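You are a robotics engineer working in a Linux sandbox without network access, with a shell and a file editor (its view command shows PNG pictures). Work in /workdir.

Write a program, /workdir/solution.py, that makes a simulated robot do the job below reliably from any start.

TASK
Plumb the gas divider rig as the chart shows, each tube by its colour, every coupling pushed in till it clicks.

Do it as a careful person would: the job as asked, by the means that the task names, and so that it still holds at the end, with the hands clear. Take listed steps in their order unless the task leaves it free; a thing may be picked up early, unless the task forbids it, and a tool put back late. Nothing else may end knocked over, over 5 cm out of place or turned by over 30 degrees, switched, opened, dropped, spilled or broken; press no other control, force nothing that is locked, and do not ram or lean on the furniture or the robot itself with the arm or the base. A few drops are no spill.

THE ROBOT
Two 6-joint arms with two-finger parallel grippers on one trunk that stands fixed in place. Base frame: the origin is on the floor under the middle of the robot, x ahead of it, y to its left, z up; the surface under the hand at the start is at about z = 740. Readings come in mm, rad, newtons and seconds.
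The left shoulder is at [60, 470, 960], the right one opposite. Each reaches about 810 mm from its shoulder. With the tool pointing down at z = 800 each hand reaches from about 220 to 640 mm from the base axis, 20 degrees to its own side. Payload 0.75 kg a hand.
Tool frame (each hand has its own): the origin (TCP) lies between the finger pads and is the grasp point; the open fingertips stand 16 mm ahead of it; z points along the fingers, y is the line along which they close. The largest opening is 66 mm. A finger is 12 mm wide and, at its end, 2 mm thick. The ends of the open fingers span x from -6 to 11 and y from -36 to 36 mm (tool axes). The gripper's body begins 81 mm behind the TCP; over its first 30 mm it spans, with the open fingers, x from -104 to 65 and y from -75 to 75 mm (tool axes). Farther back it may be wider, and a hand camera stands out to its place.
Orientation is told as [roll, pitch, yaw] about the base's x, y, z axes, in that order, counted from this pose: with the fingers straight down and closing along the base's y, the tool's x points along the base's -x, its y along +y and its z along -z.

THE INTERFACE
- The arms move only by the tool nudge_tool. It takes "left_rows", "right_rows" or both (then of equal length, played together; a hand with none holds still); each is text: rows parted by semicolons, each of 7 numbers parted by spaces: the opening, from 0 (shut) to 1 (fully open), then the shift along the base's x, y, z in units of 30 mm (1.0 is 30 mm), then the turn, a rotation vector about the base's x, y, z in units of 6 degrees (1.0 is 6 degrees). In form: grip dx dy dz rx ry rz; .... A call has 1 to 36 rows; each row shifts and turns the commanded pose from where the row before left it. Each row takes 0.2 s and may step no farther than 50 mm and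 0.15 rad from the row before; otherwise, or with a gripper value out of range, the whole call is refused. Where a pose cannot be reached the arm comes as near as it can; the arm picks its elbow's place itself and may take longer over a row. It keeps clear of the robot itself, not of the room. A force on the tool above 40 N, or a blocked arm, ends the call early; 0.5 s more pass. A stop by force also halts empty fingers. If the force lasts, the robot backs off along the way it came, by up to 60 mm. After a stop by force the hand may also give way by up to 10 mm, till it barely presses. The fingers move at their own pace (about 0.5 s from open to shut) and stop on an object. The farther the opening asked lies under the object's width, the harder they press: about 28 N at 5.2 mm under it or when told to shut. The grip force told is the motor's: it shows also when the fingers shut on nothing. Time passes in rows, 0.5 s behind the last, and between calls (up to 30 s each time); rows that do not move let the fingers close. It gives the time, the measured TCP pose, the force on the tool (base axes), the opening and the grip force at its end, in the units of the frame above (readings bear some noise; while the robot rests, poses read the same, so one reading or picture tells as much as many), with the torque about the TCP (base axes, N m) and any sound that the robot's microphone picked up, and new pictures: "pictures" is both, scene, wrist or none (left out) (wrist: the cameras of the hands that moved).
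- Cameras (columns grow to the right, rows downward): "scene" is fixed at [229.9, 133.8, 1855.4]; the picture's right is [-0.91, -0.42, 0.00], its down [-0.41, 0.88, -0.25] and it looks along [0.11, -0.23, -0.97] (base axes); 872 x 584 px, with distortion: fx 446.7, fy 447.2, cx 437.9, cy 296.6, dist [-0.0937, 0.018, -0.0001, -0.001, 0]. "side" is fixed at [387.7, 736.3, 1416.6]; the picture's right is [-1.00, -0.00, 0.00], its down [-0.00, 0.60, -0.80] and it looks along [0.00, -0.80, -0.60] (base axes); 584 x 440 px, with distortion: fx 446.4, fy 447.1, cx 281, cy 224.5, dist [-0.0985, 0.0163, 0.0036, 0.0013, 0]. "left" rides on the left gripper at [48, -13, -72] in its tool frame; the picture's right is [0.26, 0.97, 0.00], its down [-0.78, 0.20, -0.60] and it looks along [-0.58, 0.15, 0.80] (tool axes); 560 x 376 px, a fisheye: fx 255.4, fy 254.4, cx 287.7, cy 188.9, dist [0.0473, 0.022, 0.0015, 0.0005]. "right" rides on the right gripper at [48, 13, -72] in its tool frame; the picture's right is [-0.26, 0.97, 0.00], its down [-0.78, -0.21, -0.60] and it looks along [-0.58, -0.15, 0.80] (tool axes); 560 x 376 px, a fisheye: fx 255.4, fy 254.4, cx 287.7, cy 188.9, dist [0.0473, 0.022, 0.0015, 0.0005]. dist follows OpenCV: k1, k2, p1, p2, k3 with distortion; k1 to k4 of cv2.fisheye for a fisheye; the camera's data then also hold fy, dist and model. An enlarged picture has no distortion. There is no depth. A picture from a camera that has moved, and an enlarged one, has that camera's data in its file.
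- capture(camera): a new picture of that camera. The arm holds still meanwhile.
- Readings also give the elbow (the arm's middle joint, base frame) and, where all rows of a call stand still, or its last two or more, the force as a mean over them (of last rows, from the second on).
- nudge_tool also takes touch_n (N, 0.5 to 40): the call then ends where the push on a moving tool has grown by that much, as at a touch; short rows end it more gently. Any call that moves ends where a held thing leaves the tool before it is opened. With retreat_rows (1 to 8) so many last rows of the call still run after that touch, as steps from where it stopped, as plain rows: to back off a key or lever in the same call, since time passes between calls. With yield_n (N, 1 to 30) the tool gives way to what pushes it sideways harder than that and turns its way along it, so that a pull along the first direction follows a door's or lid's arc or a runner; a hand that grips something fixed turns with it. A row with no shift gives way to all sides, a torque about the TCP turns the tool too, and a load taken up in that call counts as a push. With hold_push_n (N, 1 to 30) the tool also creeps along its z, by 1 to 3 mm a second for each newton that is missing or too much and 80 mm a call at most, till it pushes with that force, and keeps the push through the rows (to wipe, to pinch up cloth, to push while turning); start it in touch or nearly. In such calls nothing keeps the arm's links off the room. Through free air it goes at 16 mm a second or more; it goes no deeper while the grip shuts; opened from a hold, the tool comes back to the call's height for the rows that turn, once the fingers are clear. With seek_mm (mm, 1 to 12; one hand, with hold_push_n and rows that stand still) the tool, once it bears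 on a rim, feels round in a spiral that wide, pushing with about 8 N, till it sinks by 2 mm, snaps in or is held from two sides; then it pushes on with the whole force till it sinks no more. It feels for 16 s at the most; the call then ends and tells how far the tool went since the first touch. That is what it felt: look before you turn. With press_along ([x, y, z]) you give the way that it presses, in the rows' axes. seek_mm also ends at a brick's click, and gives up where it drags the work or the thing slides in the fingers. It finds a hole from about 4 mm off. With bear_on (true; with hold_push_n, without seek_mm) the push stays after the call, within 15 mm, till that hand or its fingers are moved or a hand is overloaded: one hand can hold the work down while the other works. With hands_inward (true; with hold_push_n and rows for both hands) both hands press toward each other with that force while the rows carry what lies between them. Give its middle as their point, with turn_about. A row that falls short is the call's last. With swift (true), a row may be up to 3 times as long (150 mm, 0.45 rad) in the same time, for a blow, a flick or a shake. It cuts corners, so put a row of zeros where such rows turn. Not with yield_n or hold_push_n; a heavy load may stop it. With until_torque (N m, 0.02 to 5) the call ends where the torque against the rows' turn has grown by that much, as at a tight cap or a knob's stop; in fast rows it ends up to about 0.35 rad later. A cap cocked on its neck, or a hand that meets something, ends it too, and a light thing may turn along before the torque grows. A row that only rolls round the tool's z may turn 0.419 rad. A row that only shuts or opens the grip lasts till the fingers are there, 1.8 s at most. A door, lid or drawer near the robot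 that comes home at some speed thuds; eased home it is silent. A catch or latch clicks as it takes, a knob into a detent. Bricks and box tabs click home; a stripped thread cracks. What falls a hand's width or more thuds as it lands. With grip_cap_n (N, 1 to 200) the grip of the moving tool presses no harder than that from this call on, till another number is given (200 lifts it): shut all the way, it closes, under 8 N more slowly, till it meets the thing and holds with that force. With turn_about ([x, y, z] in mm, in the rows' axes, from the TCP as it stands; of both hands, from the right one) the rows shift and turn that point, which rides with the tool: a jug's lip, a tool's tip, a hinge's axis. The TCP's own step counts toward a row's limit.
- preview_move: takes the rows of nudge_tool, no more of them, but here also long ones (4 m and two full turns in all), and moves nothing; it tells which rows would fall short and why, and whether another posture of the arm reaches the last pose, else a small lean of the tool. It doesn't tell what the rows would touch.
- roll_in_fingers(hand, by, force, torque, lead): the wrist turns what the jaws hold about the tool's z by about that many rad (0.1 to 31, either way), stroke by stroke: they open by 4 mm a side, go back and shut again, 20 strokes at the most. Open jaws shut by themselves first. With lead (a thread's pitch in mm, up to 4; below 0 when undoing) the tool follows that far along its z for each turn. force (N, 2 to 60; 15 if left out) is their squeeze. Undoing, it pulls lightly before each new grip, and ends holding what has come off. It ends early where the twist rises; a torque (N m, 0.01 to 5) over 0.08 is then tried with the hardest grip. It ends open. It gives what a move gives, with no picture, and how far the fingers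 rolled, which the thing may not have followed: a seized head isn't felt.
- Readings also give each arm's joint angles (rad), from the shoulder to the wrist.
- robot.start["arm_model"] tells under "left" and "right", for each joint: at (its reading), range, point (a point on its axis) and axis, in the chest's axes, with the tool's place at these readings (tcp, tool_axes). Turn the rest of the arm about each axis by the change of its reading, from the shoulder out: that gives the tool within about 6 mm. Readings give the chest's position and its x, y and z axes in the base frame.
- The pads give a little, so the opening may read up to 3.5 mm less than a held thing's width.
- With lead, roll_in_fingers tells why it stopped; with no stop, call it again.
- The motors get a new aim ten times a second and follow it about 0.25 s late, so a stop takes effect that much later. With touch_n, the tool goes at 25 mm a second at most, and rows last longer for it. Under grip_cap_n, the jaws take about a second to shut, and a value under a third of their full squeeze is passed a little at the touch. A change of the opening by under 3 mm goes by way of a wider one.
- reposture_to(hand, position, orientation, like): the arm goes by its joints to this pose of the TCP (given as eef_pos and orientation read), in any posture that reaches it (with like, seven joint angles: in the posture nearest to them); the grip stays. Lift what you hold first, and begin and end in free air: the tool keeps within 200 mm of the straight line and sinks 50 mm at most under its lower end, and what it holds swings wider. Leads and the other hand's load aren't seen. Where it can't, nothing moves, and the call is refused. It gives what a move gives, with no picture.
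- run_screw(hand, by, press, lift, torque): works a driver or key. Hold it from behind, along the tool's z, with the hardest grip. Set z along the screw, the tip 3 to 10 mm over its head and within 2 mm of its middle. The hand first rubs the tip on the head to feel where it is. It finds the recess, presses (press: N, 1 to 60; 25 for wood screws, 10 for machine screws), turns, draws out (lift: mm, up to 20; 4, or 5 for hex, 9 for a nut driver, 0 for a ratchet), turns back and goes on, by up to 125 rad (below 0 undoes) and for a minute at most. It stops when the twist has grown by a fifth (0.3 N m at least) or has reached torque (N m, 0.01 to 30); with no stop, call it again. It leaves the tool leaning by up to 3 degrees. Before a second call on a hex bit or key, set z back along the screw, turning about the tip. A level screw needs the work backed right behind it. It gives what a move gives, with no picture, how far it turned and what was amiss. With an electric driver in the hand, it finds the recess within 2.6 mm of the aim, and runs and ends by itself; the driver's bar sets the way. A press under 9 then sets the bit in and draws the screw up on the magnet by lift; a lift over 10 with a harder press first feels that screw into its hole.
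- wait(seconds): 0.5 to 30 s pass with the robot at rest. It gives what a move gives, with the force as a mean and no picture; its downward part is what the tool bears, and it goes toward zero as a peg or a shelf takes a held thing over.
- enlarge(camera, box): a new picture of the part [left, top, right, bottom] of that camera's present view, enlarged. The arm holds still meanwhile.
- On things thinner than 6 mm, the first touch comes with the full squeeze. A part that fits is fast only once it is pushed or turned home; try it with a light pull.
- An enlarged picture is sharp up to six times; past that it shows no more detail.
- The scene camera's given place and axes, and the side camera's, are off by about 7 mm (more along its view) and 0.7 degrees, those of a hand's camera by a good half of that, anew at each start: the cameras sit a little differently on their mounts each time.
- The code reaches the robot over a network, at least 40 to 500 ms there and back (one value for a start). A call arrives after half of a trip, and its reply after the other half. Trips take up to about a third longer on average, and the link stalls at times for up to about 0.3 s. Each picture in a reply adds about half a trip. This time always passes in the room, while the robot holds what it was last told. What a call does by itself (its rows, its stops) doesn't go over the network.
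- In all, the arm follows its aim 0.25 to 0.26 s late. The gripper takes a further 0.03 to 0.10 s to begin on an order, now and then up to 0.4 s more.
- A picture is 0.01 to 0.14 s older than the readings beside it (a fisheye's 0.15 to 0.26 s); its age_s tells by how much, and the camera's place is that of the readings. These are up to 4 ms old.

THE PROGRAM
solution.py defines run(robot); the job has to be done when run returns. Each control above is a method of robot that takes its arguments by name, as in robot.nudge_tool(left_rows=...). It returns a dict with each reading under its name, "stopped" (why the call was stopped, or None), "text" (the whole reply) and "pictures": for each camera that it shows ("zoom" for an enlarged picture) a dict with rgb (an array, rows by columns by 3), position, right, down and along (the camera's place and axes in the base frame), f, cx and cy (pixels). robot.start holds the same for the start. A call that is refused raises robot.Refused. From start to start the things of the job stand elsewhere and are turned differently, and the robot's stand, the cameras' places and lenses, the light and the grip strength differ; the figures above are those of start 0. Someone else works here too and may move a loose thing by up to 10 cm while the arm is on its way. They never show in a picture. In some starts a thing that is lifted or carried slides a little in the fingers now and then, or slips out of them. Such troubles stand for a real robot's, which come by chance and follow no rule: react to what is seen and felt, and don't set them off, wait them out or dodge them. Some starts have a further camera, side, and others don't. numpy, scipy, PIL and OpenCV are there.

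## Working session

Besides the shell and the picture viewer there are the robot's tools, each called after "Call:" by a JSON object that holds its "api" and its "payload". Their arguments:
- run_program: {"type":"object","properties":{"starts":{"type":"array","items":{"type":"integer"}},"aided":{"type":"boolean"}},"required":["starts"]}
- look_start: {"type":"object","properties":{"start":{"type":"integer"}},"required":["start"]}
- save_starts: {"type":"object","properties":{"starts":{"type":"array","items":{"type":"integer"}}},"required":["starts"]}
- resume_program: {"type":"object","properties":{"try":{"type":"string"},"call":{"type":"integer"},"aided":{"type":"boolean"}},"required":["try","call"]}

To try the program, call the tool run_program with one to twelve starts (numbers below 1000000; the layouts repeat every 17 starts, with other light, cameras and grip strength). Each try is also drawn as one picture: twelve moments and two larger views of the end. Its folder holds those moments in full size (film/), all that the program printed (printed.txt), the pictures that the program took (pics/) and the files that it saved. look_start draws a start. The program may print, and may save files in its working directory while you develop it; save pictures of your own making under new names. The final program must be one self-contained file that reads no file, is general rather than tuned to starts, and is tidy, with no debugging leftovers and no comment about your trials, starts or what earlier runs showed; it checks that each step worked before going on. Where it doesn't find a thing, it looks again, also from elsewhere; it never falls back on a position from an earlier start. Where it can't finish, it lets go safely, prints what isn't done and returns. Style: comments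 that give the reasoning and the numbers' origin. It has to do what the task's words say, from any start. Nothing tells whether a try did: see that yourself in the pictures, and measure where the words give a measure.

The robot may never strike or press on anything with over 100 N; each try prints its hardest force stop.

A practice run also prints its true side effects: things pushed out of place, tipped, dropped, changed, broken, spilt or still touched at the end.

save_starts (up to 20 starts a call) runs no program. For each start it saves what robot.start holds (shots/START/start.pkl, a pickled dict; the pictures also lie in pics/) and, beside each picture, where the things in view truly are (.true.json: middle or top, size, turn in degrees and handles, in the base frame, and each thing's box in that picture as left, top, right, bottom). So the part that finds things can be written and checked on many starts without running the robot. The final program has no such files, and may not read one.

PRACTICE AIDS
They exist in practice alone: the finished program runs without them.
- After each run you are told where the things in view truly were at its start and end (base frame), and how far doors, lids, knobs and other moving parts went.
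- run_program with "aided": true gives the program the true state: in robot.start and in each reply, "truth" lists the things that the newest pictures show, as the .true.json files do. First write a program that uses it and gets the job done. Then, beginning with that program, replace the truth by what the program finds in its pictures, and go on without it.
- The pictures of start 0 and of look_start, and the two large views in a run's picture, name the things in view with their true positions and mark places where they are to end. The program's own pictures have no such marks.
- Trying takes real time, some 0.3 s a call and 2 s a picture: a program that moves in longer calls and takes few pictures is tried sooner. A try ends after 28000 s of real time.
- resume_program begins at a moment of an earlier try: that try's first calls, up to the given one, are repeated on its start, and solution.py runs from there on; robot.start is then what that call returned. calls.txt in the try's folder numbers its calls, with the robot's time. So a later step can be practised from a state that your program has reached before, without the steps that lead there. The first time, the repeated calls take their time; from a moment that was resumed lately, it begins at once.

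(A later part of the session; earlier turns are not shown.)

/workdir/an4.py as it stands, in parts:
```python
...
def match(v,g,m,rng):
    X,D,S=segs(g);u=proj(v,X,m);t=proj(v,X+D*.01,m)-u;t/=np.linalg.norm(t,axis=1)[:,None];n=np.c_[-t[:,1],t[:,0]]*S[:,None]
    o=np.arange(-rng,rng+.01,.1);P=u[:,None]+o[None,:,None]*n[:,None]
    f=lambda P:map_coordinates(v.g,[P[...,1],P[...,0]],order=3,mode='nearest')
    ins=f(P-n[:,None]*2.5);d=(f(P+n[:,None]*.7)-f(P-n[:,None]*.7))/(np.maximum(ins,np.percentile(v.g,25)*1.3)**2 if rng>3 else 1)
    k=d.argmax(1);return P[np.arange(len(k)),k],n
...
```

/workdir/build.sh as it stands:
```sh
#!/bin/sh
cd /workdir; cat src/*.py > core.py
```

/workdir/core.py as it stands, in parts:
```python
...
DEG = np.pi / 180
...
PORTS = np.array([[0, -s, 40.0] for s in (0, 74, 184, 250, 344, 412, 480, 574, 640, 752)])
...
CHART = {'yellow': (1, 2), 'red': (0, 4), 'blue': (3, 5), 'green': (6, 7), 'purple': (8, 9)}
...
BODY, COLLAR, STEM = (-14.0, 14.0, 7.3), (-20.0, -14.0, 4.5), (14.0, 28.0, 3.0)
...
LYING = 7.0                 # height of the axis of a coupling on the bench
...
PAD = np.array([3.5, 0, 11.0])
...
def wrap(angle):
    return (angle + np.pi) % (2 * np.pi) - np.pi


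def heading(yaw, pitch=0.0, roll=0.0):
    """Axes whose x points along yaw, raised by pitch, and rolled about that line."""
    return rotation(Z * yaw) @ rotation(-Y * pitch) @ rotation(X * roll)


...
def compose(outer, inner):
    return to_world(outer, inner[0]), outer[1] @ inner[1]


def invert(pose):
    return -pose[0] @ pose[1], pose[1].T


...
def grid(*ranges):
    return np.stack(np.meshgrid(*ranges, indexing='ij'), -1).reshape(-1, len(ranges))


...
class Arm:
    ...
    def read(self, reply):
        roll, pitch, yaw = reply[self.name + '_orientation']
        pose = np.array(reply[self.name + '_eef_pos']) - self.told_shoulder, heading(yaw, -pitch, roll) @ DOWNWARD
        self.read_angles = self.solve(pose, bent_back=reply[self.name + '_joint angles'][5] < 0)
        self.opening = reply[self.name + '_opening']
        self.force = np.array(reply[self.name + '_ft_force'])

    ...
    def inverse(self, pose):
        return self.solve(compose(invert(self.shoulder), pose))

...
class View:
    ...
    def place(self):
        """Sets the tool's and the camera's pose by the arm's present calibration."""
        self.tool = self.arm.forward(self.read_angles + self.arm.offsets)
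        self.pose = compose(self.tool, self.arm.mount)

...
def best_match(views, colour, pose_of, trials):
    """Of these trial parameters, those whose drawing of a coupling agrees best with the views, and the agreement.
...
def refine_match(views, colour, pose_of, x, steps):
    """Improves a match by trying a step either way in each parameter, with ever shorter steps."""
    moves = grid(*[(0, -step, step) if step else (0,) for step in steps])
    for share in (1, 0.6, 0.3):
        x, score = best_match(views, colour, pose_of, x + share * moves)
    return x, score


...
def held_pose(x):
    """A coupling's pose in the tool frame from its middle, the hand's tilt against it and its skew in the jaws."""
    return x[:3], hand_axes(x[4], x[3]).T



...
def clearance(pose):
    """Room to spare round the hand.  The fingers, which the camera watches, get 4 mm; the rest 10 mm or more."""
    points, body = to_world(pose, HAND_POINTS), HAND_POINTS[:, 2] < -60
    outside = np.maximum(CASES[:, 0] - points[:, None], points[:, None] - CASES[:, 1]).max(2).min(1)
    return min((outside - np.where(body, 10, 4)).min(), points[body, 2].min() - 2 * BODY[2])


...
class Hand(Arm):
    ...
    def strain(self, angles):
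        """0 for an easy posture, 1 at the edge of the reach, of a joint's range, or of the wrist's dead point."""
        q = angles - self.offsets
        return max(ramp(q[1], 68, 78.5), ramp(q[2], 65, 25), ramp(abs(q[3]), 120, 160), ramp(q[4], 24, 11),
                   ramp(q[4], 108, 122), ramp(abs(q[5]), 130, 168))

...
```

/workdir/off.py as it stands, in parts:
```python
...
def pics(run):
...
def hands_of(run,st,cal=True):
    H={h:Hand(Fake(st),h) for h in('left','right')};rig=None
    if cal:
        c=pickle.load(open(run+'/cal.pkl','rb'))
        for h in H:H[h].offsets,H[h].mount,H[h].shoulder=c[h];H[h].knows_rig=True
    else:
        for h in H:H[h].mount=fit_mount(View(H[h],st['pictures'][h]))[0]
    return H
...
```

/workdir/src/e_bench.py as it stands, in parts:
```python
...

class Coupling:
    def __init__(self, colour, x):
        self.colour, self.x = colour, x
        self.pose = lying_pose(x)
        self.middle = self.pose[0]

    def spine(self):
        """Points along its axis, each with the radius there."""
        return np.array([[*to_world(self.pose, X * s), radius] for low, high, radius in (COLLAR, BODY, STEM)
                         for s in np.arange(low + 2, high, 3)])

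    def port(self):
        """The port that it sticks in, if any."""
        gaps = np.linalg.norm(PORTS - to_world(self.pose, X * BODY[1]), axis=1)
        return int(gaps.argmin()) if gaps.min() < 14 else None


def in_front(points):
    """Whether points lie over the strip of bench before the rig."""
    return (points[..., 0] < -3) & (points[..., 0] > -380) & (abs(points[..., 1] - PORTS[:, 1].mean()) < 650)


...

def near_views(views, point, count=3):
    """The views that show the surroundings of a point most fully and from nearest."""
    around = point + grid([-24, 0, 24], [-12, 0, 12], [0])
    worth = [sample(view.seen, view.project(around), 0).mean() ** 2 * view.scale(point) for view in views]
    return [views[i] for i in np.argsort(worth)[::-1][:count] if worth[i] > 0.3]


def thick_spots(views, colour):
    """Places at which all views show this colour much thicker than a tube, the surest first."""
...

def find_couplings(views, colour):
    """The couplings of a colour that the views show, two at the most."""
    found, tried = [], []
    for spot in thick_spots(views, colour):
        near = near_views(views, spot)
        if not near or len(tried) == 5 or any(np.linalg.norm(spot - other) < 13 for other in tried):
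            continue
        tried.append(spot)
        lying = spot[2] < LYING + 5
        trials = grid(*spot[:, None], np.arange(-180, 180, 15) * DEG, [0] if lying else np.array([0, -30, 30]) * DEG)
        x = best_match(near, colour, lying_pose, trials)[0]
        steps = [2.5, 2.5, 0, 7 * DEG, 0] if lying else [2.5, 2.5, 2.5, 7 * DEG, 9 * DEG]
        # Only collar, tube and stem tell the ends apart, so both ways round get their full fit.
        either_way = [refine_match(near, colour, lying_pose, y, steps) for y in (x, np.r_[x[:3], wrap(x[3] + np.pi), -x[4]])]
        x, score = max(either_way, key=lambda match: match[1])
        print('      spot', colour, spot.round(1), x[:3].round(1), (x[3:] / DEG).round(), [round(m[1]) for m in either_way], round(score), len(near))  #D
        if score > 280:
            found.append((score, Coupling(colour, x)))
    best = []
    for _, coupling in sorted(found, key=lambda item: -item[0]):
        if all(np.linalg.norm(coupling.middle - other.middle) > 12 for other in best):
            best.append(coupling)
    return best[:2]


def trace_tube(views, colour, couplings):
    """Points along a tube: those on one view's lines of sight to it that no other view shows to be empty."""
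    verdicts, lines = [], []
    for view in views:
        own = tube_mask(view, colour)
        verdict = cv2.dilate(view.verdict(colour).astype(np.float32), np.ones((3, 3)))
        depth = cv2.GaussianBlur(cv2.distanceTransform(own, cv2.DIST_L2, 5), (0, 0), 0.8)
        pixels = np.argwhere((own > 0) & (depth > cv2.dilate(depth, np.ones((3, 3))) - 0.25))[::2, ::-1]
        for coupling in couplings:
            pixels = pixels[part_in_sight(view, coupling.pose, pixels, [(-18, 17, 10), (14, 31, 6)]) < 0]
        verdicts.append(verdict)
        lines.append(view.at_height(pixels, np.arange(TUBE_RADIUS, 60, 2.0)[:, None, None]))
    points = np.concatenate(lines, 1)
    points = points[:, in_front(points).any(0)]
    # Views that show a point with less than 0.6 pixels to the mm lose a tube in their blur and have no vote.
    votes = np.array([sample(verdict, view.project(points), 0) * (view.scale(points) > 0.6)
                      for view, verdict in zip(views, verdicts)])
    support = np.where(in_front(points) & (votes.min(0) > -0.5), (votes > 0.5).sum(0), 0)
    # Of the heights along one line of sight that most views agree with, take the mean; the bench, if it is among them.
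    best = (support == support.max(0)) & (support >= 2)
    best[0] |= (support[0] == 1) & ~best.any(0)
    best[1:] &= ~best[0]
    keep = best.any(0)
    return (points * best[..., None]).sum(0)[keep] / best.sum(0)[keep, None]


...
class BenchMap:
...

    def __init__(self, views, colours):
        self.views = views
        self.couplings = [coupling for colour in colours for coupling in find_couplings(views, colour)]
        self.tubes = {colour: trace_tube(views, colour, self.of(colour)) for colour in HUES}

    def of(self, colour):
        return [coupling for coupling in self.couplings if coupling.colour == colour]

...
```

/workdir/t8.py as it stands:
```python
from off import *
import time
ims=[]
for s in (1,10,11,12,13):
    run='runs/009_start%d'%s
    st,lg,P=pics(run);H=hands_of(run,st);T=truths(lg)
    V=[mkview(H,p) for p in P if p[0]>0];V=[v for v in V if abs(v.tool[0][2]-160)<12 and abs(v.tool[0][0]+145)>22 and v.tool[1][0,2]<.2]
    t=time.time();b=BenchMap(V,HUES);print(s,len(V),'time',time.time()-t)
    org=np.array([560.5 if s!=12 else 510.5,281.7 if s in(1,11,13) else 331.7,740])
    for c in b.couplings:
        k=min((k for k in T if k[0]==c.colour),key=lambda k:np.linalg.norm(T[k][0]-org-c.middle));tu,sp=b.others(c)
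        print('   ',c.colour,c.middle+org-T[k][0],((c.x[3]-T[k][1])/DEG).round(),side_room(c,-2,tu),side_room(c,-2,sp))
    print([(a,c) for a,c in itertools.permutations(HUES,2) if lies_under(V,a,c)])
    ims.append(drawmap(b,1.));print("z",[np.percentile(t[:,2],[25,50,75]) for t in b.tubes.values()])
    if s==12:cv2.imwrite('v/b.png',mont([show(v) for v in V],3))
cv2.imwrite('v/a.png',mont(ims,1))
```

```bash
cd /workdir && python3 - <<'E'
import re
s=open('src/e_bench.py').read()
old=s[s.index("def find_couplings"):s.index("def trace_tube")]
new='''def match_spot(views, colour, spot):
    """The coupling that best explains a thick spot, as (parameters, agreement)."""
    lying = spot[2] < LYING + 5
    steps = [2.5, 2.5, 0, 7 * DEG, 0] if lying else [2.5, 2.5, 2.5, 7 * DEG, 9 * DEG]
    around = np.array([0, -6, 6])       # a half hidden coupling has its spot off its middle
    trials = grid(spot[0] + around, spot[1] + around, spot[2:], np.arange(-180, 180, 20) * DEG,
                  [0] if lying else np.array([0, -30, 30]) * DEG)
    x = best_match(views, colour, lying_pose, trials)[0]
    # Only collar, tube and stem tell the ends apart, so both ways round get their full fit.
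    either_way = x, np.r_[x[:3], wrap(x[3] + np.pi), -x[4]]
    return max((refine_match(views, colour, lying_pose, y, steps) for y in either_way), key=lambda match: match[1])


def sits_in(views, colour, port):
    """Whether the views show a coupling of this colour home in this port; None if they don't show the place."""
    home = seated(colour, port)
    near = near_views(views, home.middle, 2, 0.8)
    if not near:
        return None
    x, score = refine_match(near, colour, lying_pose, home.x, [3, 1.5, 0, 0, 0])
    print('      seat', colour, port, (x - home.x)[:2].round(1), round(score), len(near))  #D
    return score > LEAST_MATCH and home.x[0] - x[0] < 5


def find_couplings(views, colour, known):
    """The couplings of a colour that the views show besides the known ones; there are two in all."""
    found, tried = [], [coupling.middle for coupling in known]
    for spot in thick_spots(views, colour) if len(known) < 2 else []:
        near = near_views(views, spot)
        if near and len(tried) < 6 and all(np.linalg.norm(spot - other) > 13 for other in tried):
            tried.append(spot)
            found.append(match_spot(near, colour, spot))
            print('      spot', colour, spot.round(1), found[-1][0][:3].round(1), (found[-1][0][3:] / DEG).round(), round(found[-1][1]), len(near))  #D
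    best = list(known)
    for x, score in sorted(found, key=lambda match: -match[1]):
        if score > LEAST_MATCH and all(np.linalg.norm(x[:3] - other.middle) > 12 for other in best):
            best.append(Coupling(colour, x))
    return best[len(known):2]


'''
s=s.replace(old,new)
s=s.replace('''def near_views(views, point, count=3):''','''def near_views(views, point, count=3, least=0.3):''').replace("if worth[i] > 0.3]","if worth[i] > least]")
s=s.replace('''def in_front(points):''','''def seated(colour, port):
    return Coupling(colour, np.r_[PORTS[port] - X * BODY[1], 0, 0])


def in_front(points):''')
s=s.replace('''class Coupling:
''','''LEAST_MATCH = 300           # see best_match: a coupling scores over 400, a tangle of tubes under 280


class Coupling:
''')
s=s.replace('''    def __init__(self, views, colours):
        self.views = views
        self.couplings = [coupling for colour in colours for coupling in find_couplings(views, colour)]
''','''    def __init__(self, views, plugged):
        self.views = views
        self.couplings = [seated(colour, port) for colour in CHART for port in CHART[colour] if port in plugged]
        self.loose = [coupling for colour in CHART for coupling in find_couplings(views, colour, self.of(colour))]
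        self.couplings += self.loose
''')
open('src/e_bench.py','w').write(s)
E
./build.sh; sed -i 's/BenchMap(V,HUES)/BenchMap(V,())/' t8.py; python3 t8.py 2>&1 | grep -E "time|blue" | cut -c1-100 | head -50
cat > t9.py <<'E'
from off import *
run='runs/009_start1';st,lg,P=pics(run);H=hands_of(run,st)
h=H['left'];print(h.upper,h.fore,h.reach)
for org in ((560.5,281.7),(560.5,331.7),(510.5,331.7)):
  print(org)
  for n,h in H.items():
    h.offsets=np.zeros(6);h.shoulder=(h.told_shoulder-[*org,740],np.eye(3))
    for p in range(10):
        out=[]
        for t in range(10,46,5):
            o=[]
            for r in (0,10,20,25,30):
                pose=compose((PORTS[p]-X*14,heading(0,0,-h.side*r*DEG)),invert(held_pose(np.r_[PAD+[1.7,0,1],t*DEG,0])))
                q=h.inverse(pose);o.append((h.strain(q)+.004*r,r,clearance(pose)))
            s,r,c=min(o);out.append('%4.2f r%2d c%3d'%(s-.004*r,r,c))
        if s<1.3:print(n[0],p,' | '.join(out))
E
python3 t9.py
```

```text
      spot blue [-110.2 -471.3    7. ] [-111.7 -471.3    7. ] [9. 0.] 592 3
      spot blue [ -99.5 -550.7    7. ] [ -98.8 -550.7    7. ] [7. 0.] 585 3
1 8 time 4.2186713218688965
    blue [-1.24 -0.6   0.  ] 1.0 [50.   35.72] [50.   31.98]
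    blue [-0.36 -1.02  0.  ] -1.0 [37.61 35.05] [33.65 31.76]
[('red', 'yellow'), ('red', 'purple'), ('blue', 'yellow')]
      spot blue [-101.6 -382.7    7. ] [-100.8 -382.7    7. ] [-40.   0.] 510 3
      spot blue [ -45.8 -324.1    7. ] [ -49.8 -322.6    7. ] [-40.   0.] 490 2
10 8 time 4.9881439208984375
    blue [ 0.05 -2.54  0.  ] 0.0 [50. 50.] [50. 50.]
    blue [ 0.05 -3.39  0.  ] 0.0 [50. 50.] [50. 50.]
[('yellow', 'red'), ('yellow', 'blue'), ('purple', 'green')]
      spot blue [-110.  -432.7    7. ] [-111.5 -432.7    7. ] [15.  0.] 525 3
      spot blue [-120.8 -355.2    7. ] [-121.5 -356.     7. ] [15.  0.] 566 3
11 8 time 6.040078163146973
    blue [-0.28 -0.45  0.  ] 0.0 [50. 50.] [50. 50.]
    blue [-0.29  0.93  0.  ] -1.0 [50. 50.] [50. 50.]
[('blue', 'purple')]
      spot blue [ -66.8 -340.5    7. ] [ -74.6 -339.8    7. ] [2. 0.] 632 3
      spot blue [ -76.3 -259.3    7. ] [ -77.3 -260.8    7. ] [3. 0.] 608 3
12 7 time 3.9318368434906006
    blue [0.91 0.19 0.  ] 0.0 [50. 50.] [50.  44.5]
    blue [ 1.2  -0.91  0.  ] 1.0 [50. 50.] [50. 50.]
[('yellow', 'red'), ('blue', 'yellow'), ('purple', 'blue')]
      spot blue [ -55.5 -447.1    7. ] [ -53.7 -446.3    7. ] [11.  0.] 621 3
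      spot blue [ -70.4 -368.4    7. ] [ -71.1 -368.4    7. ] [13.  0.] 521 3
13 8 time 5.264275074005127
    blue [-0.37 -0.16  0.  ] -1.0 [50. 50.] [50. 50.]
    blue [-0.79 -0.11  0.  ] -0.0 [50. 50.] [50. 50.]
[('red', 'yellow'), ('green', 'blue'), ('blue', 'yellow'), ('blue', 'purple'), ('purple', 'green')]
305.87260419985313 299.92247331602215 199.72548660599128
(560.5, 281.7)
l 0 0.00 r 0 c -6 | 0.00 r 0 c -1 | 0.00 r 0 c  2 | 0.00 r 0 c  2 | 0.17 r 0 c  2 | 0.45 r 0 c  2 | 0.48 r 0 c  2 | 0.25 r 0 c  2
l 1 0.00 r10 c -7 | 0.00 r 0 c -1 | 0.00 r 0 c  2 | 0.00 r 0 c  2 | 0.00 r 0 c  2 | 0.00 r 0 c  2 | 0.00 r 0 c  2 | 0.00 r 0 c  2
l 2 0.15 r30 c-10 | 0.02 r30 c -4 | 0.00 r25 c  2 | 0.00 r20 c  2 | 0.03 r10 c  0 | 0.00 r10 c  2 | 0.03 r 0 c  2 | 0.00 r 0 c  2
l 3 0.56 r30 c-17 | 0.39 r30 c-18 | 0.26 r30 c-14 | 0.22 r30 c-11 | 0.21 r25 c -7 | 0.16 r20 c -3 | 0.10 r20 c  2 | 0.04 r20 c  2
l 4 1.87 r 0 c-10 | 1.89 r 0 c -8 | 1.53 r30 c -7 | 1.07 r30 c -8 | 0.87 r30 c -9 | 0.76 r30 c -6 | 0.69 r30 c -6 | 0.70 r30 c  2
r 3 1.61 r30 c-24 | 0.99 r30 c-15 | 0.78 r30 c -8 | 0.64 r30 c -5 | 0.52 r30 c -3 | 0.44 r30 c -1 | 0.38 r30 c  2 | 0.34 r30 c  2
r 4 0.34 r30 c-24 | 0.20 r30 c-15 | 0.08 r30 c -8 | 0.07 r25 c  1 | 0.05 r20 c  2 | 0.15 r10 c  2 | 0.07 r10 c  2 | 0.01 r10 c  2
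r 5 0.01 r30 c-24 | 0.02 r20 c-15 | 0.00 r20 c -6 | 0.00 r10 c  2 | 0.02 r 0 c  2 | 0.00 r 0 c  2 | 0.00 r 0 c  2 | 0.00 r 0 c  2
r 6 0.01 r10 c-12 | 0.03 r 0 c -8 | 0.00 r 0 c -6 | 0.00 r 0 c  2 | 0.00 r 0 c  2 | 0.00 r 0 c  2 | 0.00 r 0 c  2 | 0.00 r 0 c  2
r 7 0.00 r 0 c-24 | 0.00 r 0 c-15 | 0.00 r 0 c -6 | 0.00 r 0 c  2 | 0.25 r 0 c  2 | 0.54 r 0 c  2 | 0.56 r 0 c  2 | 0.29 r 0 c  2
r 8 0.00 r 0 c-24 | 0.00 r 0 c-15 | 0.00 r 0 c -6 | 0.00 r30 c  2 | 0.00 r30 c  2 | 0.08 r30 c  2 | 0.20 r30 c  2 | 0.50 r 0 c  2
r 9 0.00 r 0 c -6 | 0.00 r 0 c -3 | 0.00 r 0 c  2 | 0.00 r20 c  2 | 0.00 r20 c  2 | 0.00 r25 c  2 | 0.00 r25 c  2 | 0.00 r30 c  2
(560.5, 331.7)
l 0 0.00 r 0 c -6 | 0.00 r 0 c -1 | 0.00 r 0 c  2 | 0.04 r 0 c  2 | 0.17 r30 c  2 | 0.25 r30 c  2 | 0.35 r30 c  2 | 0.43 r 0 c  2
l 1 0.00 r 0 c -6 | 0.00 r 0 c -1 | 0.00 r 0 c  2 | 0.00 r 0 c  2 | 0.00 r 0 c  2 | 0.26 r 0 c  2 | 0.32 r 0 c  2 | 0.14 r 0 c  2
l 2 0.01 r25 c-10 | 0.00 r20 c -4 | 0.00 r10 c  0 | 0.04 r 0 c -5 | 0.00 r 0 c -2 | 0.00 r 0 c  2 | 0.00 r 0 c  2 | 0.00 r 0 c  2
l 3 0.24 r30 c-17 | 0.10 r30 c-18 | 0.00 r30 c-14 | 0.03 r20 c-12 | 0.12 r10 c -7 | 0.03 r10 c  1 | 0.00 r10 c  2 | 0.00 r10 c  2
l 4 1.00 r30 c-12 | 0.76 r30 c-11 | 0.59 r30 c -7 | 0.46 r30 c -8 | 0.36 r30 c -9 | 0.39 r25 c  2 | 0.33 r25 c  2 | 0.28 r25 c  2
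l 5 1.87 r 0 c-10 | 1.89 r 0 c -8 | 1.93 r 0 c -6 | 1.98 r 0 c  2 | 1.42 r30 c -3 | 1.20 r30 c -1 | 1.12 r30 c  2 | 1.12 r30 c  2
r 3 1.87 r 0 c-16 | 1.89 r 0 c-13 | 1.93 r 0 c -8 | 1.98 r 0 c -5 | 1.46 r30 c -3 | 1.23 r30 c -1 | 1.15 r30 c  2 | 1.15 r30 c  2
r 4 0.71 r30 c-24 | 0.53 r30 c-15 | 0.39 r30 c -8 | 0.27 r30 c -5 | 0.28 r25 c  2 | 0.28 r25 c  2 | 0.23 r20 c  2 | 0.18 r20 c  2
r 5 0.24 r30 c-24 | 0.10 r30 c-15 | 0.00 r30 c -8 | 0.04 r20 c  2 | 0.13 r10 c  2 | 0.03 r10 c  2 | 0.00 r10 c  2 | 0.00 r10 c  2
r 6 0.00 r25 c-23 | 0.00 r20 c-15 | 0.00 r10 c -6 | 0.03 r 0 c  2 | 0.00 r 0 c  2 | 0.00 r 0 c  2 | 0.00 r 0 c  2 | 0.00 r 0 c  2
r 7 0.00 r 0 c-24 | 0.00 r 0 c-15 | 0.00 r 0 c -6 | 0.00 r 0 c  2 | 0.00 r 0 c  2 | 0.14 r 0 c  2 | 0.21 r 0 c  2 | 0.06 r 0 c  2
r 8 0.00 r 0 c-24 | 0.00 r 0 c-15 | 0.00 r 0 c -6 | 0.00 r 0 c  2 | 0.37 r 0 c  2 | 0.40 r30 c  2 | 0.49 r30 c  2 | 0.35 r 0 c  2
r 9 0.00 r 0 c -6 | 0.00 r 0 c -3 | 0.00 r 0 c  2 | 0.00 r20 c  2 | 0.00 r25 c  2 | 0.00 r30 c  2 | 0.01 r25 c  2 | 0.24 r30 c  2
(510.5, 331.7)
l 0 0.00 r 0 c -6 | 0.00 r 0 c -1 | 0.00 r 0 c  2 | 0.02 r30 c  2 | 0.14 r30 c  2 | 0.20 r30 c  2 | 0.54 r 0 c  2 | 0.55 r 0 c  2
l 1 0.00 r 0 c -6 | 0.00 r 0 c -1 | 0.00 r 0 c  2 | 0.00 r 0 c  2 | 0.19 r 0 c  2 | 0.30 r 0 c  2 | 0.18 r 0 c  2 | 0.12 r 0 c  2
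l 2 0.00 r10 c-12 | 0.00 r 0 c-13 | 0.00 r 0 c -8 | 0.00 r 0 c -5 | 0.00 r 0 c -2 | 0.00 r 0 c  2 | 0.00 r 0 c  2 | 0.00 r 0 c  2
l 3 0.00 r25 c-19 | 0.00 r20 c-18 | 0.00 r10 c-15 | 0.00 r10 c-11 | 0.02 r 0 c -2 | 0.00 r 0 c  2 | 0.00 r 0 c  2 | 0.00 r 0 c  2
l 4 0.43 r30 c-12 | 0.30 r30 c-11 | 0.19 r30 c -7 | 0.21 r25 c  2 | 0.13 r25 c  2 | 0.17 r20 c  2 | 0.12 r20 c  2 | 0.00 r25 c  2
l 5 1.49 r30 c-24 | 1.00 r30 c-15 | 0.82 r30 c -8 | 0.69 r30 c -5 | 0.60 r30 c -3 | 0.53 r30 c -1 | 0.49 r30 c  2 | 0.48 r30 c  2
r 3 1.54 r30 c-24 | 1.02 r30 c-15 | 0.83 r30 c -8 | 0.70 r30 c -5 | 0.61 r30 c -3 | 0.54 r30 c -1 | 0.50 r30 c  2 | 0.49 r30 c  2
r 4 0.25 r30 c-24 | 0.12 r30 c-15 | 0.12 r25 c -6 | 0.09 r25 c  1 | 0.05 r20 c  2 | 0.00 r20 c  2 | 0.00 r20 c  2 | 0.00 r20 c  2
r 5 0.00 r25 c-24 | 0.00 r20 c-15 | 0.01 r10 c -6 | 0.00 r10 c  2 | 0.02 r 0 c  2 | 0.00 r 0 c  2 | 0.00 r 0 c  2 | 0.00 r 0 c  2
r 6 0.00 r10 c-12 | 0.00 r 0 c -8 | 0.00 r 0 c -6 | 0.00 r 0 c  2 | 0.00 r 0 c  2 | 0.00 r 0 c  2 | 0.00 r 0 c  2 | 0.00 r 0 c  2
r 7 0.00 r 0 c-24 | 0.00 r 0 c-15 | 0.00 r 0 c -6 | 0.00 r 0 c  2 | 0.07 r 0 c  2 | 0.19 r 0 c  2 | 0.10 r 0 c  2 | 0.03 r 0 c  2
r 8 0.00 r 0 c-24 | 0.00 r 0 c-15 | 0.00 r 0 c -6 | 0.25 r 0 c  2 | 0.30 r30 c  2 | 0.33 r30 c  2 | 0.44 r 0 c  2 | 0.41 r 0 c  2
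r 9 0.00 r 0 c -6 | 0.00 r 0 c -3 | 0.00 r20 c  2 | 0.00 r25 c  2 | 0.00 r25 c  2 | 0.00 r25 c  2 | 0.08 r30 c  2 | 0.40 r30 c  2
```

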